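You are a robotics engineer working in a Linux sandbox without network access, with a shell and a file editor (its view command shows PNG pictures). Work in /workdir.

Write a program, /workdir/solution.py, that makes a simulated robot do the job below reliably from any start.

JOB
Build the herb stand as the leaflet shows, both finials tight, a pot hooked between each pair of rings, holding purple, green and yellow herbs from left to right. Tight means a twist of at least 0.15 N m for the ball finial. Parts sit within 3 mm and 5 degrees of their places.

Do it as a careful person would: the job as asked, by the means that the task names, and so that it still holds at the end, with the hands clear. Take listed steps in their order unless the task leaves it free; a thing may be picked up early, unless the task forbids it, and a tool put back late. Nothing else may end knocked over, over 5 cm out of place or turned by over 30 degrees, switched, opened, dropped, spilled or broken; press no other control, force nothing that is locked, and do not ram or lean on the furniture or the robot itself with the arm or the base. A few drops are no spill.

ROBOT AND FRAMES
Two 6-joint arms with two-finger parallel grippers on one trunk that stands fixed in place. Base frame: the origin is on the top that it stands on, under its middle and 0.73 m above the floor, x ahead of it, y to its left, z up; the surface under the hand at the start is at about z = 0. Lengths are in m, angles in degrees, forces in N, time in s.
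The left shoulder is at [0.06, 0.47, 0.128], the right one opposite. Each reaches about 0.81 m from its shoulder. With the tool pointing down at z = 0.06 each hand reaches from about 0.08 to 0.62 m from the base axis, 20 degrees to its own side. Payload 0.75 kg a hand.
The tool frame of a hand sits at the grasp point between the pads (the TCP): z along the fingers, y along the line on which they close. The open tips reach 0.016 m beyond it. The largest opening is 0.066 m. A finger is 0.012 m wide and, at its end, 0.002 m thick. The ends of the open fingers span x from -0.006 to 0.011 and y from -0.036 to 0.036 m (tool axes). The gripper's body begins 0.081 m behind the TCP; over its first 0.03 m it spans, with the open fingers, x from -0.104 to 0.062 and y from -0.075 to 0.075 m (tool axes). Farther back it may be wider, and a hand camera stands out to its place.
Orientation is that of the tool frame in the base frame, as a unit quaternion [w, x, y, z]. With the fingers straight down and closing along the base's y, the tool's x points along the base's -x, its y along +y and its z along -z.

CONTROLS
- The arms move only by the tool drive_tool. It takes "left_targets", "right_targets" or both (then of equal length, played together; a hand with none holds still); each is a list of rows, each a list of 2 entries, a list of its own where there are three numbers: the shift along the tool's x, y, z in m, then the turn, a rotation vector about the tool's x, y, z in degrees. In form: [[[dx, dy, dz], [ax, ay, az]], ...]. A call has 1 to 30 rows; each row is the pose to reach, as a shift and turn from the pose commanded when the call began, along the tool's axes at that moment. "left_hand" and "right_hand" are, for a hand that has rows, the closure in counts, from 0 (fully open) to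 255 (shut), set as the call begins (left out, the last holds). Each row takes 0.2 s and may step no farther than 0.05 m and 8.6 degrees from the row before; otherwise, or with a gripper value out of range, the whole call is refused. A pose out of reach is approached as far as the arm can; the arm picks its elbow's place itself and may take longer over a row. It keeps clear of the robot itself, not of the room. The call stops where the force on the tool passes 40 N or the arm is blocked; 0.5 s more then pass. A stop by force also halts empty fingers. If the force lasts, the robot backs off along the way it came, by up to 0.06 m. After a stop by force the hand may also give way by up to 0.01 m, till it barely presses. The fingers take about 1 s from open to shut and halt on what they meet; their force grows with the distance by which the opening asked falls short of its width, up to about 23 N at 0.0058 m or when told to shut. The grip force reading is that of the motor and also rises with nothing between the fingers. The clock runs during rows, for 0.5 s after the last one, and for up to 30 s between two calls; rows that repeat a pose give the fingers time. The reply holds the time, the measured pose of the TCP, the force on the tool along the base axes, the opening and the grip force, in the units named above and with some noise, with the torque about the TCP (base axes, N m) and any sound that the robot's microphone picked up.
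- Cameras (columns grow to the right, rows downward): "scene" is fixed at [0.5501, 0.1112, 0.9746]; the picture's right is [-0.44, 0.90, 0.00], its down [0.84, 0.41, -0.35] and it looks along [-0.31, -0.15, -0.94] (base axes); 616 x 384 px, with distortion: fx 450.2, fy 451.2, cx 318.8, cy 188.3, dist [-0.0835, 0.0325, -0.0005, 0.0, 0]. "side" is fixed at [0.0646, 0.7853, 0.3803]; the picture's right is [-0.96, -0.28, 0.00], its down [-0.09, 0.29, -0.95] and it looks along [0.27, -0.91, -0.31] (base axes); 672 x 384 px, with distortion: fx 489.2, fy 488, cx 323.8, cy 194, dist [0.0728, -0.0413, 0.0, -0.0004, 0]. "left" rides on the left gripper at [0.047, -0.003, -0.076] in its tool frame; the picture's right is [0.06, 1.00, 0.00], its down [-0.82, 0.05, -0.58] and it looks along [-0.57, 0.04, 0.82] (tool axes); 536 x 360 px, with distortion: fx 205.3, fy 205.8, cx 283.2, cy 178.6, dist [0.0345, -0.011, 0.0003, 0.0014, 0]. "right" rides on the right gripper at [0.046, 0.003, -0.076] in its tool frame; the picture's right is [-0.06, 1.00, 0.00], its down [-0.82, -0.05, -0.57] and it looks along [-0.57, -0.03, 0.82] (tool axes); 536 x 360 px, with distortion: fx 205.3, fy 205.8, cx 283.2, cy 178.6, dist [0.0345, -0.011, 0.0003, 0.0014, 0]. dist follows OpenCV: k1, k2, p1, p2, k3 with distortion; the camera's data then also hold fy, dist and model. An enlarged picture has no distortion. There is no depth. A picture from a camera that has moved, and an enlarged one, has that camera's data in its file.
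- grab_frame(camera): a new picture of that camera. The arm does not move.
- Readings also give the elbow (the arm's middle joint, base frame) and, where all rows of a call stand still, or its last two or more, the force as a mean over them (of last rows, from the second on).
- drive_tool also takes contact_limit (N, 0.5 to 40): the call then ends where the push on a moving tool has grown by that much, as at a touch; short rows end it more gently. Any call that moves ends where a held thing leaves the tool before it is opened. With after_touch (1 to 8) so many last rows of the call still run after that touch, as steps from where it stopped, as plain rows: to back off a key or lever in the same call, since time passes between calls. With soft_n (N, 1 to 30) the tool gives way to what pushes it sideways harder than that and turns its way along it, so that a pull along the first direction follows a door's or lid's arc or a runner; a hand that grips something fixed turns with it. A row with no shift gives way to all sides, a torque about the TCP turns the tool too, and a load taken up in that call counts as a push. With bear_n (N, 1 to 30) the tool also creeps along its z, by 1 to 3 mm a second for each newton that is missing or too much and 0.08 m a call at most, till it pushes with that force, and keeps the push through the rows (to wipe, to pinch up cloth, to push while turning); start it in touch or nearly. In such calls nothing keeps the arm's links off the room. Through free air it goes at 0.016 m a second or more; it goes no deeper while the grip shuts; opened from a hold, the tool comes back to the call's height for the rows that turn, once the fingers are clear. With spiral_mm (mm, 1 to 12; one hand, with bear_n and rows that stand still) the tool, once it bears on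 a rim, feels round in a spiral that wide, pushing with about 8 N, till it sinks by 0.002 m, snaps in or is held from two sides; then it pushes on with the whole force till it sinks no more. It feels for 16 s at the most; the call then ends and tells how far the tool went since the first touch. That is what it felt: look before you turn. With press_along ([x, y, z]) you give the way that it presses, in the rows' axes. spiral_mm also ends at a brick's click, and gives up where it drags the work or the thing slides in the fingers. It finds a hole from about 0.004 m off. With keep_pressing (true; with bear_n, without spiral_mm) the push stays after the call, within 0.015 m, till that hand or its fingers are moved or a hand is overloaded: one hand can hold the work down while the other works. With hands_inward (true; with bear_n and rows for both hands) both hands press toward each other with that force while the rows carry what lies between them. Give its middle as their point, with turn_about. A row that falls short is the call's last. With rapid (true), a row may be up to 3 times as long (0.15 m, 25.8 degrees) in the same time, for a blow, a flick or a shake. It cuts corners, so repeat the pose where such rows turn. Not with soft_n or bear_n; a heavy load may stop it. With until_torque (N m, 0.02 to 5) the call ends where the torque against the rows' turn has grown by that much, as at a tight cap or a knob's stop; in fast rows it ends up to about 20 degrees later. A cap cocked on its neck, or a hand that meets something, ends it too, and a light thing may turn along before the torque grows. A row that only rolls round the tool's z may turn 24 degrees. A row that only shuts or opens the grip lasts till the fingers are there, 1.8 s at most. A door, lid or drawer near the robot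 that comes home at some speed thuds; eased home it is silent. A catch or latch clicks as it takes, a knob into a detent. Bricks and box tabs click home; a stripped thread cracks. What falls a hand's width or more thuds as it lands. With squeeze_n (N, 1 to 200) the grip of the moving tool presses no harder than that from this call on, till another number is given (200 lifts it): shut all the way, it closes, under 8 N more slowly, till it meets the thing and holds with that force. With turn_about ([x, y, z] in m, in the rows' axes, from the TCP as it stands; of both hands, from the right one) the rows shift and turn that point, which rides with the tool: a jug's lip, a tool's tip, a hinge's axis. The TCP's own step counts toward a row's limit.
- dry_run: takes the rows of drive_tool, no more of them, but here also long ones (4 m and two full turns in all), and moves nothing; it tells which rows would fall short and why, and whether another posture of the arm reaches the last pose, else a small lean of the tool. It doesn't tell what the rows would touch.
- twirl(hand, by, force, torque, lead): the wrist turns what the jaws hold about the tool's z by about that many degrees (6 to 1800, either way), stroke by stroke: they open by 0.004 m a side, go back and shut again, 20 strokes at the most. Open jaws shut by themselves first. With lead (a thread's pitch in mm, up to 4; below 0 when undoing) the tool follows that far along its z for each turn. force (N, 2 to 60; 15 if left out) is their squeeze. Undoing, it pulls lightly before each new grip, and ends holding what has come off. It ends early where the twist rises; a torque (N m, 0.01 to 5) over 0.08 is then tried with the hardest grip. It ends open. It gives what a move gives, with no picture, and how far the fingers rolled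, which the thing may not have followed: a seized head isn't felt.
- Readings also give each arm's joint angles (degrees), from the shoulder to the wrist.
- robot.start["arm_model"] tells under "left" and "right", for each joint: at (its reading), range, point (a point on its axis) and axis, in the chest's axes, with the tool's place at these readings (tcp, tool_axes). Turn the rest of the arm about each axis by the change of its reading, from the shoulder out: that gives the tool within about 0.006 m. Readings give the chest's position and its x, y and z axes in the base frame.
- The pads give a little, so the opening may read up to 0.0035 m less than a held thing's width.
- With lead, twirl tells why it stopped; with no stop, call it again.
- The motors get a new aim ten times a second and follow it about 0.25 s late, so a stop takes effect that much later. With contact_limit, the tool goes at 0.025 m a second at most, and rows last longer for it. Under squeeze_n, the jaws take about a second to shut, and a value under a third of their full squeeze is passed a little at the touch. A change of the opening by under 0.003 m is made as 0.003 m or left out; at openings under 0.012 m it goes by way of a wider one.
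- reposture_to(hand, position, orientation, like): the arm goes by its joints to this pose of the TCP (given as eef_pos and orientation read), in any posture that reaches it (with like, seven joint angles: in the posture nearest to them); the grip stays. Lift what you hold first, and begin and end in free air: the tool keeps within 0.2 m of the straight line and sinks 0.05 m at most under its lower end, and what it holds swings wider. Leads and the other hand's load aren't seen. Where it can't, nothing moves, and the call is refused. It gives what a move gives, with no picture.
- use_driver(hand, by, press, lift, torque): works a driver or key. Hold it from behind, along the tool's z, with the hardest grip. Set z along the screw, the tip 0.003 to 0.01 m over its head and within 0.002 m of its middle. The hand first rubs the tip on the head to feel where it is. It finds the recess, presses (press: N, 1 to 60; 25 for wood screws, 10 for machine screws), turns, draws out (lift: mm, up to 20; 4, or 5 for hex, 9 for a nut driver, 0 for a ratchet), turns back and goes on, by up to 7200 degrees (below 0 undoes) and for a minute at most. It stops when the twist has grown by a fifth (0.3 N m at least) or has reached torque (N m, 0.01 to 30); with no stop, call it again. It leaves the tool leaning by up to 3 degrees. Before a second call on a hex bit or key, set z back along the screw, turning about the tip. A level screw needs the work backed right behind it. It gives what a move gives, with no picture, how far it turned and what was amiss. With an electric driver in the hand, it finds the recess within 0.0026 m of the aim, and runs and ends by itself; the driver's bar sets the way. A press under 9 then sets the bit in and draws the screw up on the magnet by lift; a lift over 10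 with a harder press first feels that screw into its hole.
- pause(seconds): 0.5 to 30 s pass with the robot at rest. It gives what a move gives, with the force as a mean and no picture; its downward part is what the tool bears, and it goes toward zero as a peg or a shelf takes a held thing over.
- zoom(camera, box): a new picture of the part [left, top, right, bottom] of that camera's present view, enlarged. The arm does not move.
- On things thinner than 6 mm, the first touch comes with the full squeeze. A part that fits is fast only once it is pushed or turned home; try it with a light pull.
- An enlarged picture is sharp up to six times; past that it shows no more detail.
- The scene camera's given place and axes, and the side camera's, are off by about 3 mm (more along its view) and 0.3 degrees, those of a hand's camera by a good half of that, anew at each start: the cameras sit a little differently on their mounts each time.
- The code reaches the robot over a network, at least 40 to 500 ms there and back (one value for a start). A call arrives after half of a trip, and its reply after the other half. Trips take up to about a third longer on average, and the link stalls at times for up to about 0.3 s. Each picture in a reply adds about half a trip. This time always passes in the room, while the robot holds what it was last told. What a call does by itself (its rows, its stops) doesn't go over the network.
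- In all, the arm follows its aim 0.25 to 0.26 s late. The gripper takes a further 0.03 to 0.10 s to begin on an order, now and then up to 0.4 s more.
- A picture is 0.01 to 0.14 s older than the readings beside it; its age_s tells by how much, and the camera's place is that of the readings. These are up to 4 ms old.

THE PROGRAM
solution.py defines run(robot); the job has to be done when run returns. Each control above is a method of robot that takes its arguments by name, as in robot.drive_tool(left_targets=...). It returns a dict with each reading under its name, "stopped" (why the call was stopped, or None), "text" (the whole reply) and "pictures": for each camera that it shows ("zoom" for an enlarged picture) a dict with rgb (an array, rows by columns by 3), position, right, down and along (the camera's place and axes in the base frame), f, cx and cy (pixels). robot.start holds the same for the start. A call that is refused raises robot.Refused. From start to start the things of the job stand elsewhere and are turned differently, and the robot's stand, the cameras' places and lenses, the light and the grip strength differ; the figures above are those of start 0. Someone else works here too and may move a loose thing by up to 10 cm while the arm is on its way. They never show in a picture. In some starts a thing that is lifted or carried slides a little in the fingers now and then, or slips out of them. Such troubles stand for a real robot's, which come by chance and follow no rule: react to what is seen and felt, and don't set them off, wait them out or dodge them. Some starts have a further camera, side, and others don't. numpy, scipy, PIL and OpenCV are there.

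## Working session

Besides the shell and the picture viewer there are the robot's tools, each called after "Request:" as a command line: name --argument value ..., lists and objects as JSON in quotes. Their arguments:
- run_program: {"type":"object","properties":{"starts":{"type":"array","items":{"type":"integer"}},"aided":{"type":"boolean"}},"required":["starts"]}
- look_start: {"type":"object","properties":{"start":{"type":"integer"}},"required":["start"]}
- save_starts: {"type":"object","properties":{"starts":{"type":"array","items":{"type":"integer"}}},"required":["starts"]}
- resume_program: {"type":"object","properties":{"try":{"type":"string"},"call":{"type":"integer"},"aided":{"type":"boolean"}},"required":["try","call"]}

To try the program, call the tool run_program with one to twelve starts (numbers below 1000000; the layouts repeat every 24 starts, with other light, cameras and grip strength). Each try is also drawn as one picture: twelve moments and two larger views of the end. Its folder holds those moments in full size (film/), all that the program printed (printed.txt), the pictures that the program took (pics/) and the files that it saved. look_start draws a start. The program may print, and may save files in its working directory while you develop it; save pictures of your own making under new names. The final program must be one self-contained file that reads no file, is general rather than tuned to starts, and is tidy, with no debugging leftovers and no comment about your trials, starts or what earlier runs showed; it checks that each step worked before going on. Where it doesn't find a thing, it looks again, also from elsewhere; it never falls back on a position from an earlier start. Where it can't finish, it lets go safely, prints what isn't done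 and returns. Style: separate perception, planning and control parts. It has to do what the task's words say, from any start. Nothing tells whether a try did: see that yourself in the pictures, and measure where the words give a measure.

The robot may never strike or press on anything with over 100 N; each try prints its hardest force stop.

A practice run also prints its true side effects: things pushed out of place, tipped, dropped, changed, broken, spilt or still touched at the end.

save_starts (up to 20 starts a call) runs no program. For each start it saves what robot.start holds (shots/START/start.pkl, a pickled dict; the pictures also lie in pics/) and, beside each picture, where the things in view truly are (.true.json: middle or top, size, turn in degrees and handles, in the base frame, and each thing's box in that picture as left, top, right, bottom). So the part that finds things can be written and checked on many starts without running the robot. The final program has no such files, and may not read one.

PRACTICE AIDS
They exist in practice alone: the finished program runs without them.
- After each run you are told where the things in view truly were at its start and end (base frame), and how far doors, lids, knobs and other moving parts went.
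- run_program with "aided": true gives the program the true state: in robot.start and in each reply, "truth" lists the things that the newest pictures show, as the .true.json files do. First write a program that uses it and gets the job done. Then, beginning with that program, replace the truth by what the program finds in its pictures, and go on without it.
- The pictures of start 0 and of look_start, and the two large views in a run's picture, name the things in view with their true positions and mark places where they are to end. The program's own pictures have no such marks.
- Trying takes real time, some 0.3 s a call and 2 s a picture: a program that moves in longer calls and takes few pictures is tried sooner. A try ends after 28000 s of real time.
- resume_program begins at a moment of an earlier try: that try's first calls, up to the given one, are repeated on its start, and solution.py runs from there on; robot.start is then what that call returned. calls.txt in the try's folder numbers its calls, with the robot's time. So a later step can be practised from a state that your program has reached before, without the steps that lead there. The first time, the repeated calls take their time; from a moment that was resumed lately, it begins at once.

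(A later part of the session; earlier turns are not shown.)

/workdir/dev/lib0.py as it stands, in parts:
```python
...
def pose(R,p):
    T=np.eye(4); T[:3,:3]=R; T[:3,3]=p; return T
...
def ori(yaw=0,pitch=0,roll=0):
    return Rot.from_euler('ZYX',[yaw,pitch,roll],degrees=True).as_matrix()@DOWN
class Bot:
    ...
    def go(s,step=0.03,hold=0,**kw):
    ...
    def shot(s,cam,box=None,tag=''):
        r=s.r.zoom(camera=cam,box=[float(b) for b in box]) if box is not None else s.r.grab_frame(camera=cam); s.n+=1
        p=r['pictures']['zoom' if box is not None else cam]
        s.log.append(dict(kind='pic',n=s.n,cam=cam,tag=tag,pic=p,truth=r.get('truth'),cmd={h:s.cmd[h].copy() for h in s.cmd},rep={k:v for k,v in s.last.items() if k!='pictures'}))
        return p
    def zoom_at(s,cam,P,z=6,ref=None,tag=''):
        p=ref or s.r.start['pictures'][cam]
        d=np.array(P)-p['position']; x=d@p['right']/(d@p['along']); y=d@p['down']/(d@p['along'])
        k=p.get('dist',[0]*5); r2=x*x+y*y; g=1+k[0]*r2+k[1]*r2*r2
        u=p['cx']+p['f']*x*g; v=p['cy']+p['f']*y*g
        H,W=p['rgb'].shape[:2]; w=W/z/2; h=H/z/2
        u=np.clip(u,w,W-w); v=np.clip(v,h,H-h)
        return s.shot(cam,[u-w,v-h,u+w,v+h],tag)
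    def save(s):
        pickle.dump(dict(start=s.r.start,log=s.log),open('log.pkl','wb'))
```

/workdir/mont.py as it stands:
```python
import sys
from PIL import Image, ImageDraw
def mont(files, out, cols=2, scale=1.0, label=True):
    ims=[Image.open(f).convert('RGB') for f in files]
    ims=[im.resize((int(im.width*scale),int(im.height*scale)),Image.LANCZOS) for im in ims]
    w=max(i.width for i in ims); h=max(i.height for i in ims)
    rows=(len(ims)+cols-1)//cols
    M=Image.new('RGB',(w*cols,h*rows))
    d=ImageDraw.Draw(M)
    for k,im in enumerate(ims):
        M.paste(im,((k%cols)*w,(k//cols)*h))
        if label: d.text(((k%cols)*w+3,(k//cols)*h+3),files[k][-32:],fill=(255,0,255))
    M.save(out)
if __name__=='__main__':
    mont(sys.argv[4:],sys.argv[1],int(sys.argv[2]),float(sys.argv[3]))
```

View /workdir/v/m.png

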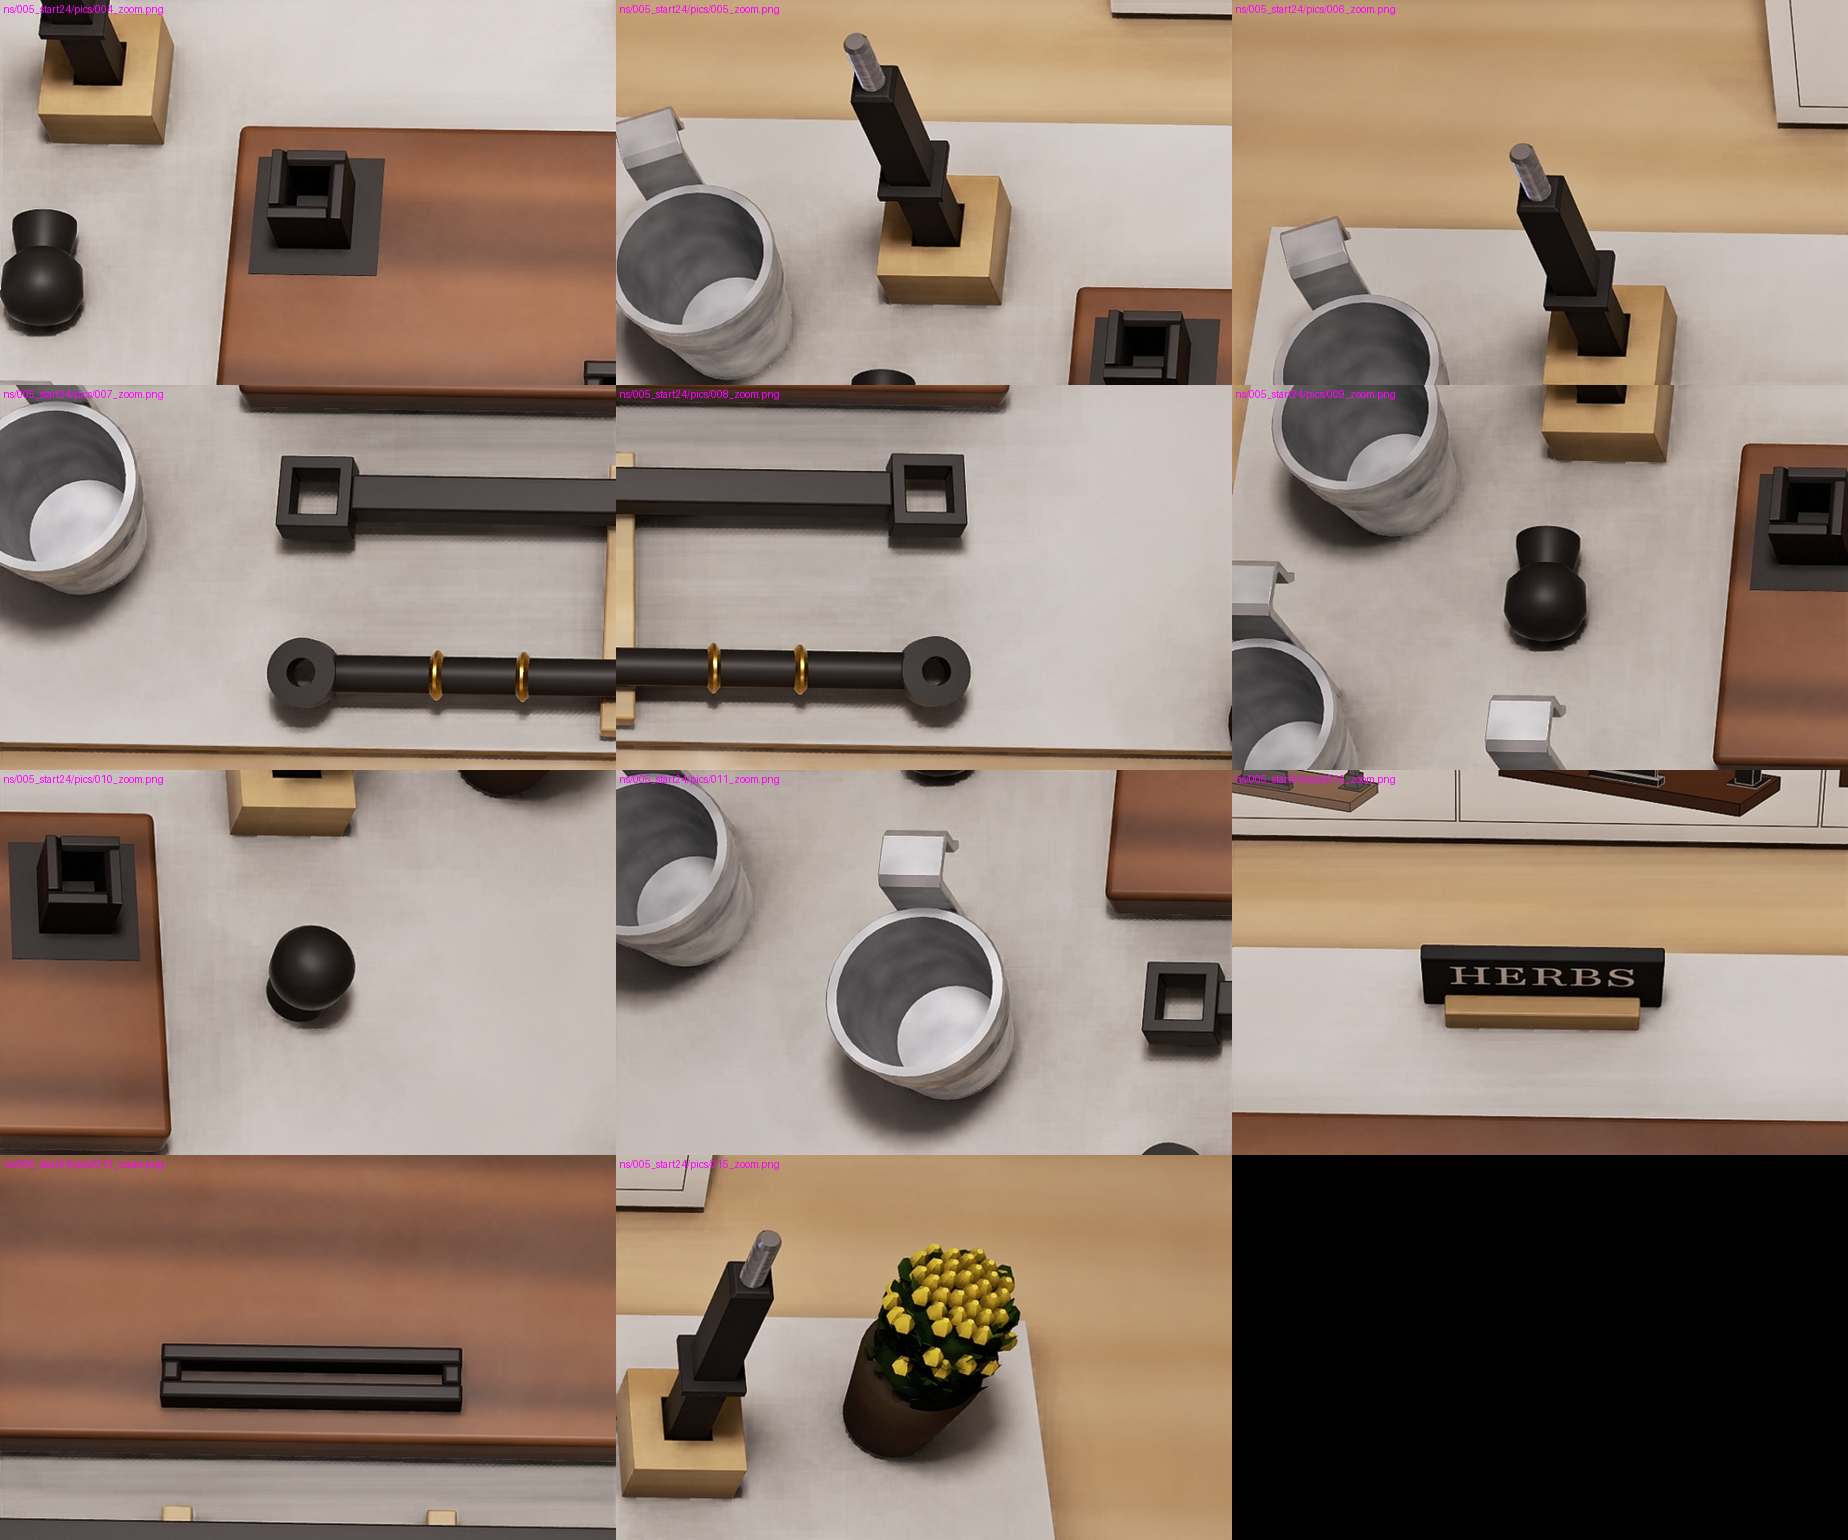

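View /workdir/v/m2.png

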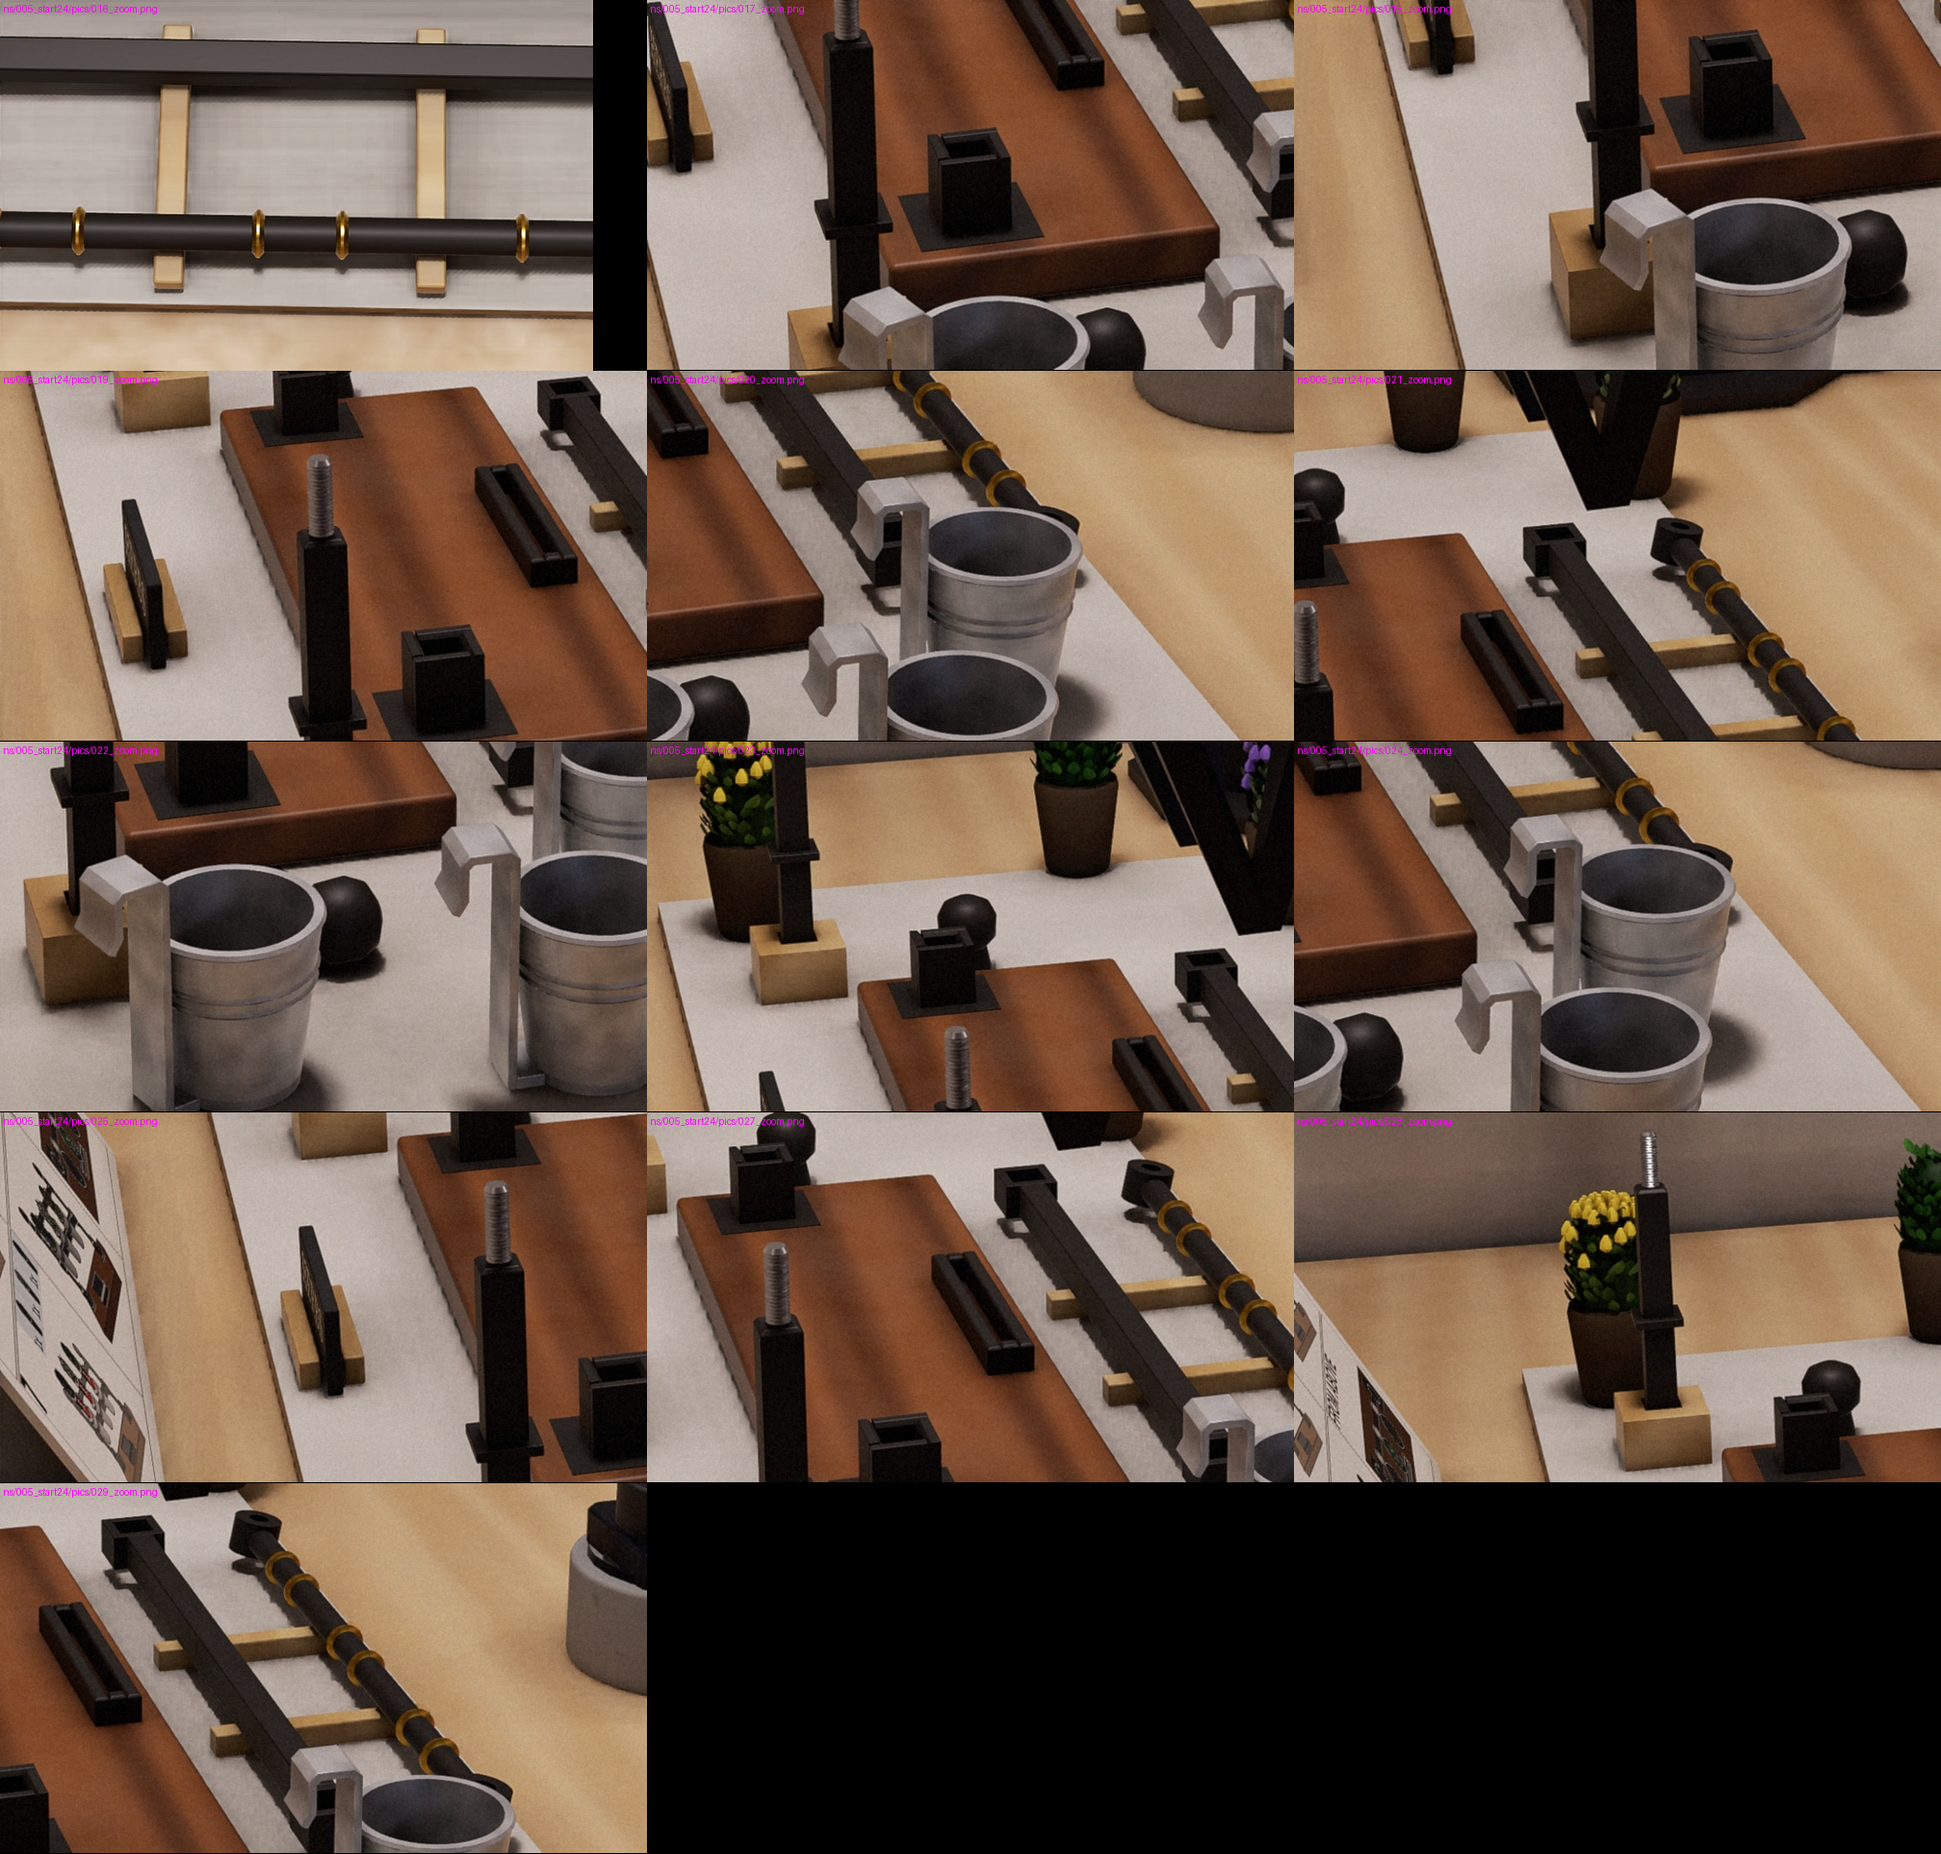

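```bash
cd /workdir; cat dev/lib0.py > solution.py; cat >> solution.py <<'E'
def run(robot):
    b=Bot(robot)
    fx,fy=[t for t in robot.start['truth'] if t['name']=='herb stand foot'][0]['centre'][:2]
    park={'left':pose(ori(),[0.36,0.42,0.3]),'right':pose(ori(),[0.36,-0.42,0.3])}
    b.go(**park)
    b.shot('scene')
    for cam in ('scene','side'):
      for P in [[.025,.145,.04],[.025,-.145,.04],[-.04,0,.04],[-.12,.145,.02],[-.12,-.145,.02],[.08,.225,.1],[.08,-.225,.1],[.115,0,.03]]:
        b.zoom_at(cam,np.array(P)+[fx,fy,0],4.5)
    for h,s in(('left',1),('right',-1)):
        for (x,y,z,yaw,pitch,roll) in [(.08,.225,.22,0,0,0),(0,.145,.22,0,0,0),(.025,.145,.12,0,0,0),(-.05,.1,.12,0,0,0),(-.1,0,.12,0,0,0),(-.1,0,.12,-90,0,0),(-.1,.1,.12,-90,0,0),(-.1,.1,.08,-90,0,0),(0,0,.2,-90,0,0),(.1,0,.12,-90,0,0),(-.04,0,.1,-90,0,0),(-.04,0,.22,-45,0,0),(-.04,0,.22,0,0,0),(-.04,0,.22,45,0,0),(-.04,.1,.22,90,0,0),(-.04,.1,.22,0,20,0),(-.1,.1,.22,0,-20,0),(-.1,.2,.2,0,0,0),(-.05,.3,.2,0,0,0),(-.05,.3,.2,-60,0,0),(-.05,.225,.22,-120,0,0),(-.05,.225,.22,0,0,0)]:
            b.go(**{h:pose(ori(yaw*s,pitch,roll*s),[fx+x,fy+s*y,z])})
            b.shot(h)
        b.go(**{h:park[h]})
    b.save()
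E
```

```text
(no output)
```

Request:
run_program --starts '[24,5,2]' --aided true

```text
start 24: the program ran to its end; ended at 132 s after 108 calls; force stops 0; side effects: none; picture: runs/006_start24/film.png
truly, at the start (base frame, m): name plate middle [0.425, 0.017, 0.026], turned -90.0 degrees; square post middle [0.39, -0.208, 0.086], turned -90.0 degrees; square rail middle [0.214, 0.017, 0.026], turned -90.0 degrees; hanging pot middle [0.37, 0.321, 0.049], turned -69.0 degrees; round rail middle [0.156, 0.017, 0.024], turned -90.0 degrees; purple lavender bunch middle [0.142, -0.242, 0.06], turned 77.0 degrees; yellow camomile bunch middle [0.403, -0.287, 0.06], turned -136.0 degrees; hanging pot middle [0.261, 0.337, 0.049], turned -90.0 degrees; green basil bunch middle [0.229, -0.338, 0.06], turned -76.0 degrees; square post middle [0.39, 0.242, 0.086], turned -90.0 degrees; hanging pot middle [0.216, 0.242, 0.049], turned -90.0 degrees; ball finial middle [0.316, 0.257, 0.021], turned 81.0 degrees; ball finial middle [0.31, -0.208, 0.027], turned -90.0 degrees; herb stand foot middle [0.31, 0.017, 0.032], turned -90.0 degrees; white work board middle [0.29, 0.017, 0.017], turned -90.0 degrees; leaflet middle [0.59, -0.017, 0.133], turned -90.0 degrees
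truly, at the end (base frame, m): name plate middle [0.425, 0.017, 0.026], turned -90.0 degrees; square post middle [0.39, -0.208, 0.086], turned -90.0 degrees; square rail middle [0.214, 0.017, 0.026], turned -90.0 degrees; hanging pot middle [0.37, 0.321, 0.049], turned -69.0 degrees; round rail middle [0.156, 0.017, 0.024], turned -90.0 degrees; purple lavender bunch middle [0.142, -0.242, 0.06], turned 77.0 degrees; yellow camomile bunch middle [0.403, -0.287, 0.06], turned -136.0 degrees; hanging pot middle [0.261, 0.337, 0.049], turned -90.0 degrees; green basil bunch middle [0.229, -0.338, 0.06], turned -76.0 degrees; square post middle [0.39, 0.242, 0.086], turned -90.0 degrees; hanging pot middle [0.216, 0.242, 0.049], turned -90.0 degrees; ball finial middle [0.316, 0.257, 0.021], turned 81.0 degrees; ball finial middle [0.31, -0.208, 0.027], turned -90.0 degrees
STOP stopped in row 4 (right hand): the arm was blocked (upper arm on something outside); the commanded pose is now the measured one

start 5: the program ran to its end; ended at 103 s after 108 calls; force stops 0; side effects: none; picture: runs/006_start5/film.png
truly, at the start (base frame, m): name plate middle [0.425, 0.017, 0.026], turned -90.0 degrees; square post middle [0.39, -0.208, 0.086], turned -90.0 degrees; square rail middle [0.214, 0.017, 0.026], turned -90.0 degrees; hanging pot middle [0.376, 0.337, 0.049], turned -90.0 degrees; round rail middle [0.156, 0.017, 0.024], turned -90.0 degrees; purple lavender bunch middle [0.305, -0.322, 0.06], turned -173.0 degrees; yellow camomile bunch middle [0.421, -0.314, 0.06], turned -49.0 degrees; hanging pot middle [0.261, 0.337, 0.049], turned -90.0 degrees; green basil bunch middle [0.168, -0.338, 0.06], turned -108.0 degrees; square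 post middle [0.39, 0.242, 0.086], turned -90.0 degrees; hanging pot middle [0.216, 0.242, 0.049], turned -90.0 degrees; ball finial middle [0.31, 0.242, 0.027], turned -90.0 degrees; ball finial middle [0.31, -0.208, 0.027], turned -90.0 degrees; herb stand foot middle [0.31, 0.017, 0.032], turned -90.0 degrees; white work board middle [0.29, 0.017, 0.017], turned -90.0 degrees; leaflet middle [0.571, 0.031, 0.133], turned -88.0 degrees
truly, at the end (base frame, m): name plate middle [0.425, 0.017, 0.026], turned -90.0 degrees; square post middle [0.39, -0.208, 0.086], turned -90.0 degrees; square rail middle [0.214, 0.017, 0.026], turned -90.0 degrees; hanging pot middle [0.376, 0.337, 0.049], turned -90.0 degrees; round rail middle [0.156, 0.017, 0.024], turned -90.0 degrees; purple lavender bunch middle [0.305, -0.322, 0.06], turned -173.0 degrees; yellow camomile bunch middle [0.421, -0.314, 0.06], turned -49.0 degrees; hanging pot middle [0.261, 0.337, 0.049], turned -90.0 degrees; green basil bunch middle [0.168, -0.338, 0.06], turned -108.0 degrees; square post middle [0.39, 0.242, 0.086], turned -90.0 degrees; hanging pot middle [0.216, 0.242, 0.049], turned -90.0 degrees; ball finial middle [0.31, 0.242, 0.027], turned -90.0 degrees; ball finial middle [0.31, -0.208, 0.027], turned -90.0 degrees
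STOP stopped in row 4 (right hand): the arm was blocked (upper arm on something outside); the commanded pose is now the measured one

start 2: the program ran to its end; ended at 109 s after 108 calls; force stops 0; side effects: none; picture: runs/006_start2/film.png
truly, at the start (base frame, m): name plate middle [0.475, -0.033, 0.026], turned -90.0 degrees; square post middle [0.44, -0.258, 0.086], turned -90.0 degrees; square rail middle [0.264, -0.033, 0.026], turned -90.0 degrees; hanging pot middle [0.432, 0.298, 0.049], turned -104.0 degrees; round rail middle [0.206, -0.033, 0.024], turned -90.0 degrees; purple lavender bunch middle [0.452, -0.339, 0.06], turned 145.0 degrees; yellow camomile bunch middle [0.26, -0.272, 0.06], turned 80.0 degrees; hanging pot middle [0.319, 0.29, 0.049], turned -132.0 degrees; green basil bunch middle [0.227, -0.385, 0.06], turned -140.0 degrees; square post middle [0.44, 0.192, 0.086], turned -90.0 degrees; hanging pot middle [0.266, 0.192, 0.049], turned -90.0 degrees; ball finial middle [0.38, 0.203, 0.021], turned 5.0 degrees; ball finial middle [0.36, -0.258, 0.027], turned -90.0 degrees; herb stand foot middle [0.36, -0.033, 0.032], turned -90.0 degrees; white work board middle [0.34, -0.033, 0.017], turned -90.0 degrees; leaflet middle [0.631, 0.008, 0.133], turned -92.0 degrees
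truly, at the end (base frame, m): name plate middle [0.475, -0.033, 0.026], turned -90.0 degrees; square post middle [0.44, -0.258, 0.086], turned -90.0 degrees; square rail middle [0.264, -0.033, 0.026], turned -90.0 degrees; hanging pot middle [0.432, 0.298, 0.049], turned -104.0 degrees; round rail middle [0.206, -0.033, 0.024], turned -90.0 degrees; purple lavender bunch middle [0.452, -0.339, 0.06], turned 145.0 degrees; yellow camomile bunch middle [0.26, -0.272, 0.06], turned 80.0 degrees; hanging pot middle [0.319, 0.29, 0.049], turned -132.0 degrees; green basil bunch middle [0.227, -0.385, 0.06], turned -140.0 degrees; square post middle [0.44, 0.192, 0.086], turned -90.0 degrees; hanging pot middle [0.266, 0.192, 0.049], turned -90.0 degrees; ball finial middle [0.38, 0.203, 0.021], turned 5.0 degrees; ball finial middle [0.36, -0.258, 0.027], turned -90.0 degrees
```

```bash
cd /workdir; python3 - <<'E'
import pickle,numpy as np
for s in (24,5):
    L=pickle.load(open(f'runs/006_start{s}/log.pkl','rb'))['log']
    for i,e in enumerate(L):
        if e['kind']=='move' and e['rep']['stopped']:
            print(e['n'],e['cmd']['right'][:3,3],e['rep']['text'])
            print(L[i-1]['rep']['right_joint angles'],L[i-1]['rep']['right_elbow'])
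E
R=runs/006_start24/pics; ls $R | grep left.png | tr '\n' ' '; python3 mont.py v/m.png 3 1 $(ls $R/*left.png | sed -n '2,13p')
```

```text
100 [ 0.26  -0.283  0.2  ] t: 118.0
left_eef_pos: [0.3598, 0.4196, 0.3]
left_orientation: [0.001, 0.0, 1.0, -0.005]
left_ft_force: [-0.9, -0.3, -0.5]
left_torque: [-0.02, -0.01, 0.01]
left_finger_gap: 0.0661
left_finger_force: 0.1
left_joint angles: [9.2, -9.2, 0.0, 86.5, 0.6, 102.5, 9.3]
left_elbow: [0.071, 0.468, 0.4341]
right_eef_pos: [0.1752, -0.2671, 0.2438]
right_orientation: [-0.003, -0.005, 1.0, -0.015]
right_ft_force: [-0.2, -2.4, -2.2]
right_torque: [-0.08, 0.11, 0.02]
right_finger_gap: 0.0661
right_finger_force: 0.0
right_joint angles: [60.9, -22.6, 0.0, 109.7, -0.4, 94.6, 60.2]
right_elbow: [0.0309, -0.5231, 0.4281]
right joints allow a turn about the tool's z of: [110.0, -230.0]
the right upper arm leant on something, up to 29 N
chest position: [0.0002, -0.0001, 0.128]
chest axes: [[1.0, -0.0001, 0.0001], [0.0001, 1.0, -0.0001], [-0.0001, 0.0001, 1.0]]
stops so far: 1
stopped in row 4 (right hand): the arm was blocked (upper arm on something outside); the commanded pose is now the measured one
[76.5, -12.4, 0.0, 98.9, -0.9, 93.6, 76.6] [0.0589, -0.476, 0.434]
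100 [ 0.26  -0.283  0.2  ] t: 91.7
left_eef_pos: [0.359, 0.4201, 0.2994]
left_orientation: [-0.002, 0.001, 1.0, -0.005]
left_ft_force: [-0.7, 0.2, 0.2]
left_torque: [-0.02, -0.04, 0.02]
left_finger_gap: 0.066
left_finger_force: 0.2
left_joint angles: [9.0, -9.2, 0.0, 86.6, 0.7, 102.8, 9.0]
left_elbow: [0.0711, 0.4682, 0.4338]
right_eef_pos: [0.1672, -0.2566, 0.2485]
right_orientation: [-0.003, -0.004, 1.0, -0.006]
right_ft_force: [0.9, -2.2, -1.9]
right_torque: [-0.18, 0.02, 0.02]
right_finger_gap: 0.066
right_finger_force: 0.1
right_joint angles: [63.3, -22.1, 0.0, 108.3, 0.0, 94.6, 62.9]
right_elbow: [0.0341, -0.5218, 0.4279]
right joints allow a turn about the tool's z of: [110.0, -230.0]
the right upper arm leant on something, up to 21 N
chest position: [0.0001, -0.0, 0.128]
chest axes: [[1.0, -0.0001, 0.0], [0.0001, 1.0, 0.0], [0.0, 0.0, 1.0]]
stops so far: 1
stopped in row 4 (right hand): the arm was blocked (upper arm on something outside); the commanded pose is now the measured one
[76.2, -12.7, 0.0, 99.3, -0.5, 93.4, 76.0] [0.058, -0.4781, 0.4341]
000_left.png 021_left.png 024_left.png 026_left.png 029_left.png 031_left.png 034_left.png 036_left.png 038_left.png 041_left.png 043_left.png 045_left.png 048_left.png 050_left.png 053_left.png 055_left.png 058_left.png 061_left.png 063_left.png 065_left.png 068_left.png 070_left.png 073_left.png 
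```

View /workdir/v/m.png

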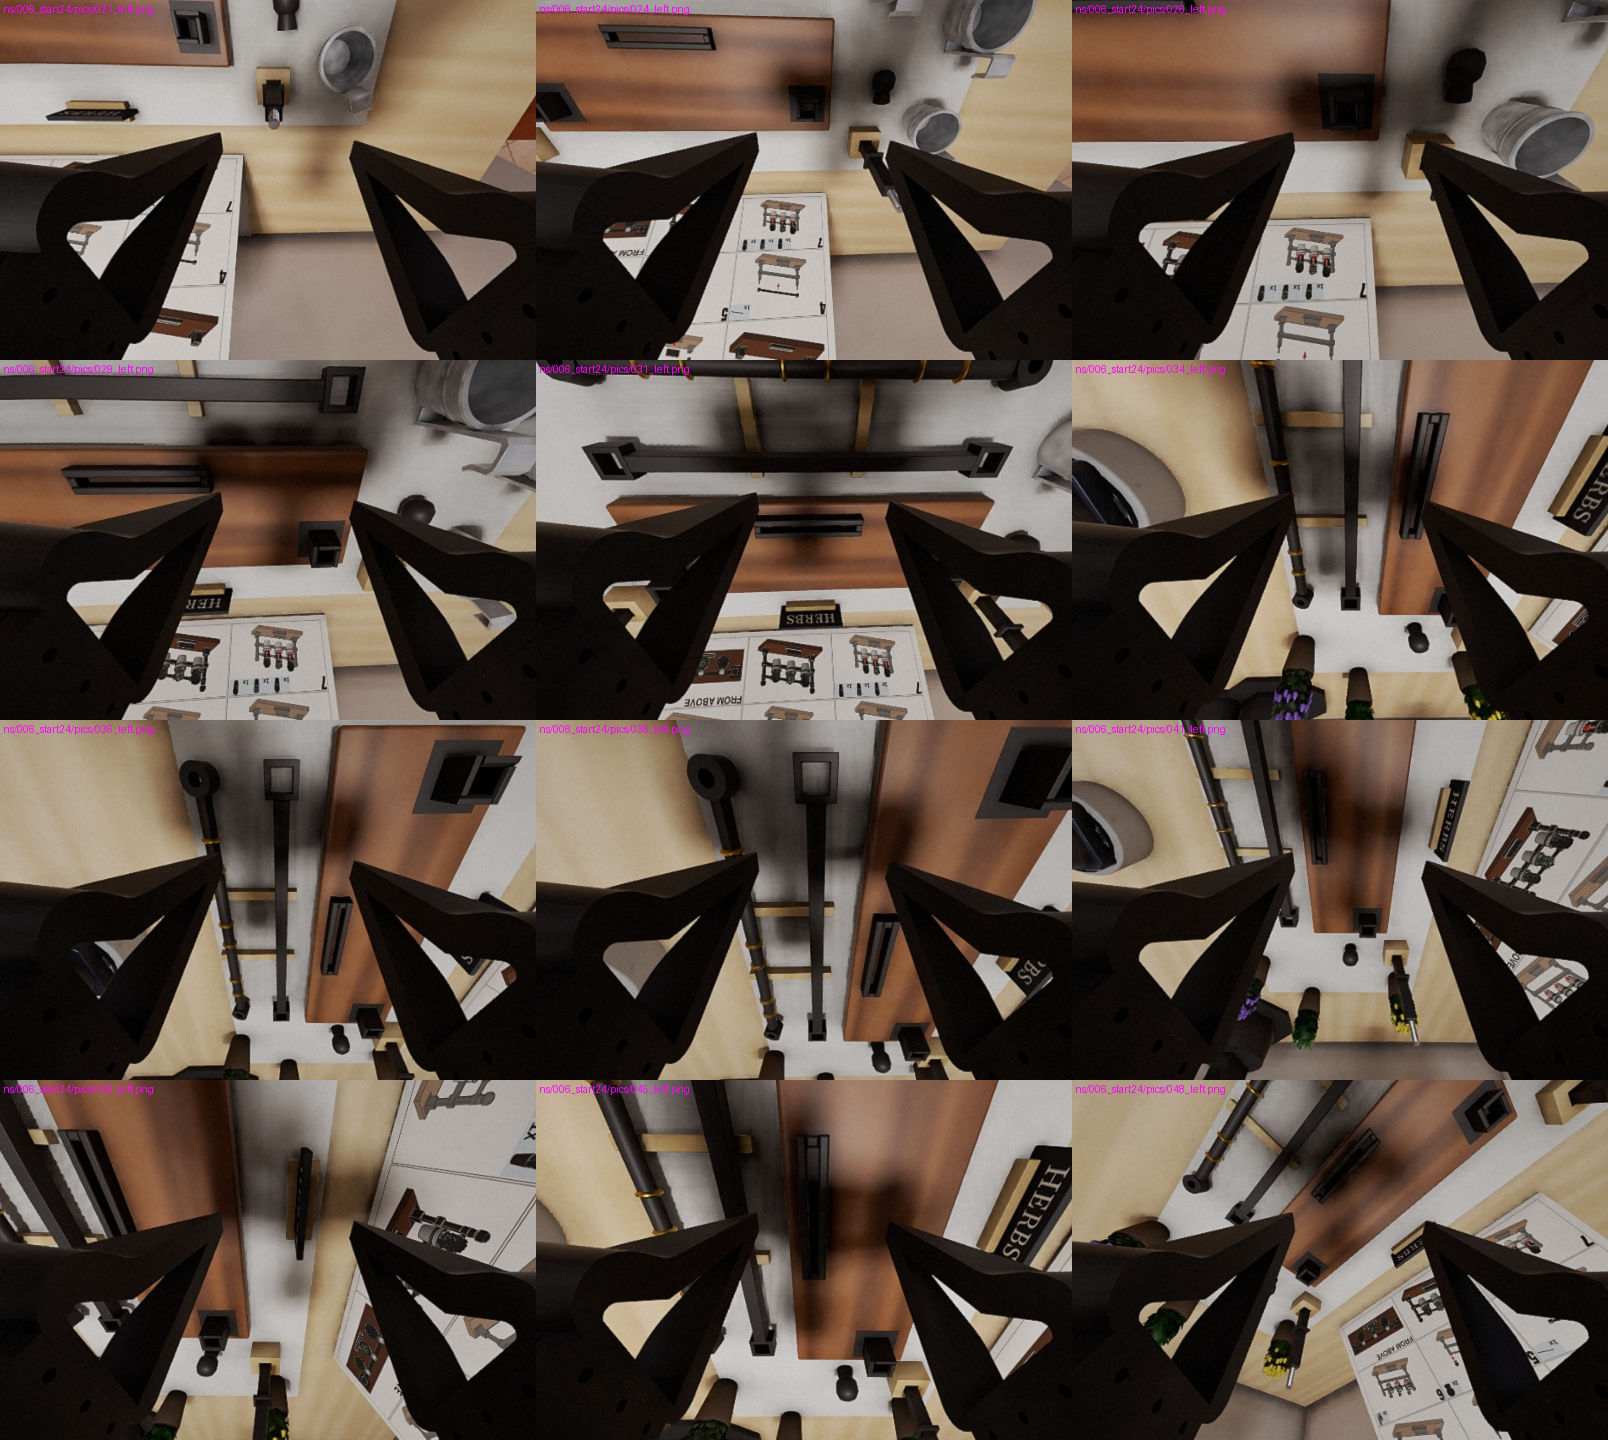

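```bash
cd /workdir
python3 - <<'E'
import pickle,numpy as np
L=[e for e in pickle.load(open('runs/005_start24/log.pkl','rb'))['log'] if e['kind']=='pic']
Z=L[2:]
def bp(k,u,v,z):
    p=Z[k]['pic']; d=p['along']+p['right']*(u-p['cx'])/p['f']+p['down']*(v-p['cy'])/p['f']
    return np.round((p['position']+d*(z-p['position'][2])/d[2]-[.31,.017,0])*1000,1)
print('foot corner',bp(0,241,126,.028))
print('plate',bp(0,259,157,.028),bp(0,385,159,.028),bp(0,377,276,.028),bp(0,248,273,.028))
print('sock base',bp(0,272,248,.028),bp(0,350,249,.028))
print('sock top',bp(0,272,150,.056),bp(0,347,151,.056),bp(0,341,218,.056))
print('holder',bp(0,38,112,.033),bp(0,153,114,.033),bp(0,162,15,.033))
print('sq eye',bp(3,281,71,.034),bp(3,353,72,.034),bp(3,348,143,.034),'in',bp(3,294,84,.034),bp(3,340,85,.034),bp(3,338,130,.034))
print('bar',bp(3,400,92,.032),bp(3,400,125,.032))
print('rnd eye',bp(3,267,288,.032),bp(3,335,288,.032),'in',bp(3,287,287,.032),bp(3,316,287,.032))
print('rbar',bp(3,380,270,.024),bp(3,380,308,.024),'ring',bp(3,436,265,.024),bp(3,436,316,.024),bp(3,522,290,.024),bp(3,430,290,.024),bp(3,443,290,.024))
print('slot',bp(9,163,189,.038),bp(9,461,193,.038),bp(9,161,252,.028),bp(9,461,256,.028))
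print('plate',bp(8,189,175,.044),bp(8,433,178,.044),'holder',bp(8,213,256,.008),bp(8,408,259,.008))
print('bearer',bp(11,169,26,.018),bp(11,199,26,.018),bp(11,161,302,.008),bp(11,189,302,.008),bp(11,433,31,.018),bp(11,463,31,.018))
print('pot rim',bp(7,210,225,.068),bp(7,387,220,.068),'in',bp(7,221,225,.068),bp(7,376,220,.068),'hook',bp(7,270,60,.09),bp(7,332,61,.09),bp(7,264,105,.09))
print('stud',bp(1,227,45,.163),bp(1,251,45,.163),'sq',bp(1,234,97,.136),bp(1,275,97,.136),'collar',bp(1,262,194,.073),bp(1,325,195,.073))
E
```

```text
foot corner [ 54.9 172.9  28. ]
plate [ 43.1 165.6  28. ] [ 43.2 121.6  28. ] [ -0.7 121.5  28. ] [ -0.4 165.7  28. ]
sock base [  9.  158.3  28. ] [  9.1 131.4  28. ]
sock top [ 33.4 156.3  56. ] [ 33.5 130.8  56. ] [  8.8 131.1  56. ]
holder [ 56.6 243.3  33. ] [ 56.6 203.1  33. ] [ 95.3 203.7  33. ]
sq eye [-88.  155.6  34. ] [-87.9 131.8  34. ] [-112.1  131.6   34. ] in [-92.4 151.   34. ] [-92.4 135.7  34. ] [-107.7  135.2   34. ]
bar [-93.8 116.   32. ] [-105.1  115.2   32. ]
rnd eye [-159.9  154.3   32. ] [-159.5  132.5   32. ] in [-159.5  147.9   32. ] [-159.3  138.6   32. ]
rbar [-151.5  119.5   24. ] [-164.   118.6   24. ] ring [-149.6  101.4   24. ] [-166.2  100.3   24. ] [-157.2   73.    24. ] [-157.8  102.8   24. ] [-157.7   98.6   24. ]
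slot [-34.1  48.3  38. ] [-33.6 -51.   38. ] [-52.8  48.7  28. ] [-52.3 -51.4  28. ]
plate [113.8  41.8  44. ] [114.2 -44.   44. ] holder [100.   33.9   8. ] [100.1 -36.5   8. ]
bearer [-84.   47.6  18. ] [-83.9  37.6  18. ] [-174.1   47.2    8. ] [-174.    38.1    8. ] [-84.1 -40.6  18. ] [-83.9 -50.6  18. ]
pot rim [-111.2  251.2   68. ] [-108.5  194.9   68. ] in [-111.1  247.7   68. ] [-108.5  198.4   68. ] hook [-62.9 232.7  90. ] [-62.8 212.9  90. ] [-78.  232.8  90. ]
stud [ 75.3 227.8 163. ] [ 75.4 220.3 163. ] sq [ 71.3 231.2 136. ] [ 71.6 218.  136. ] collar [ 67.8 235.5  73. ] [ 67.9 213.9  73. ]
```

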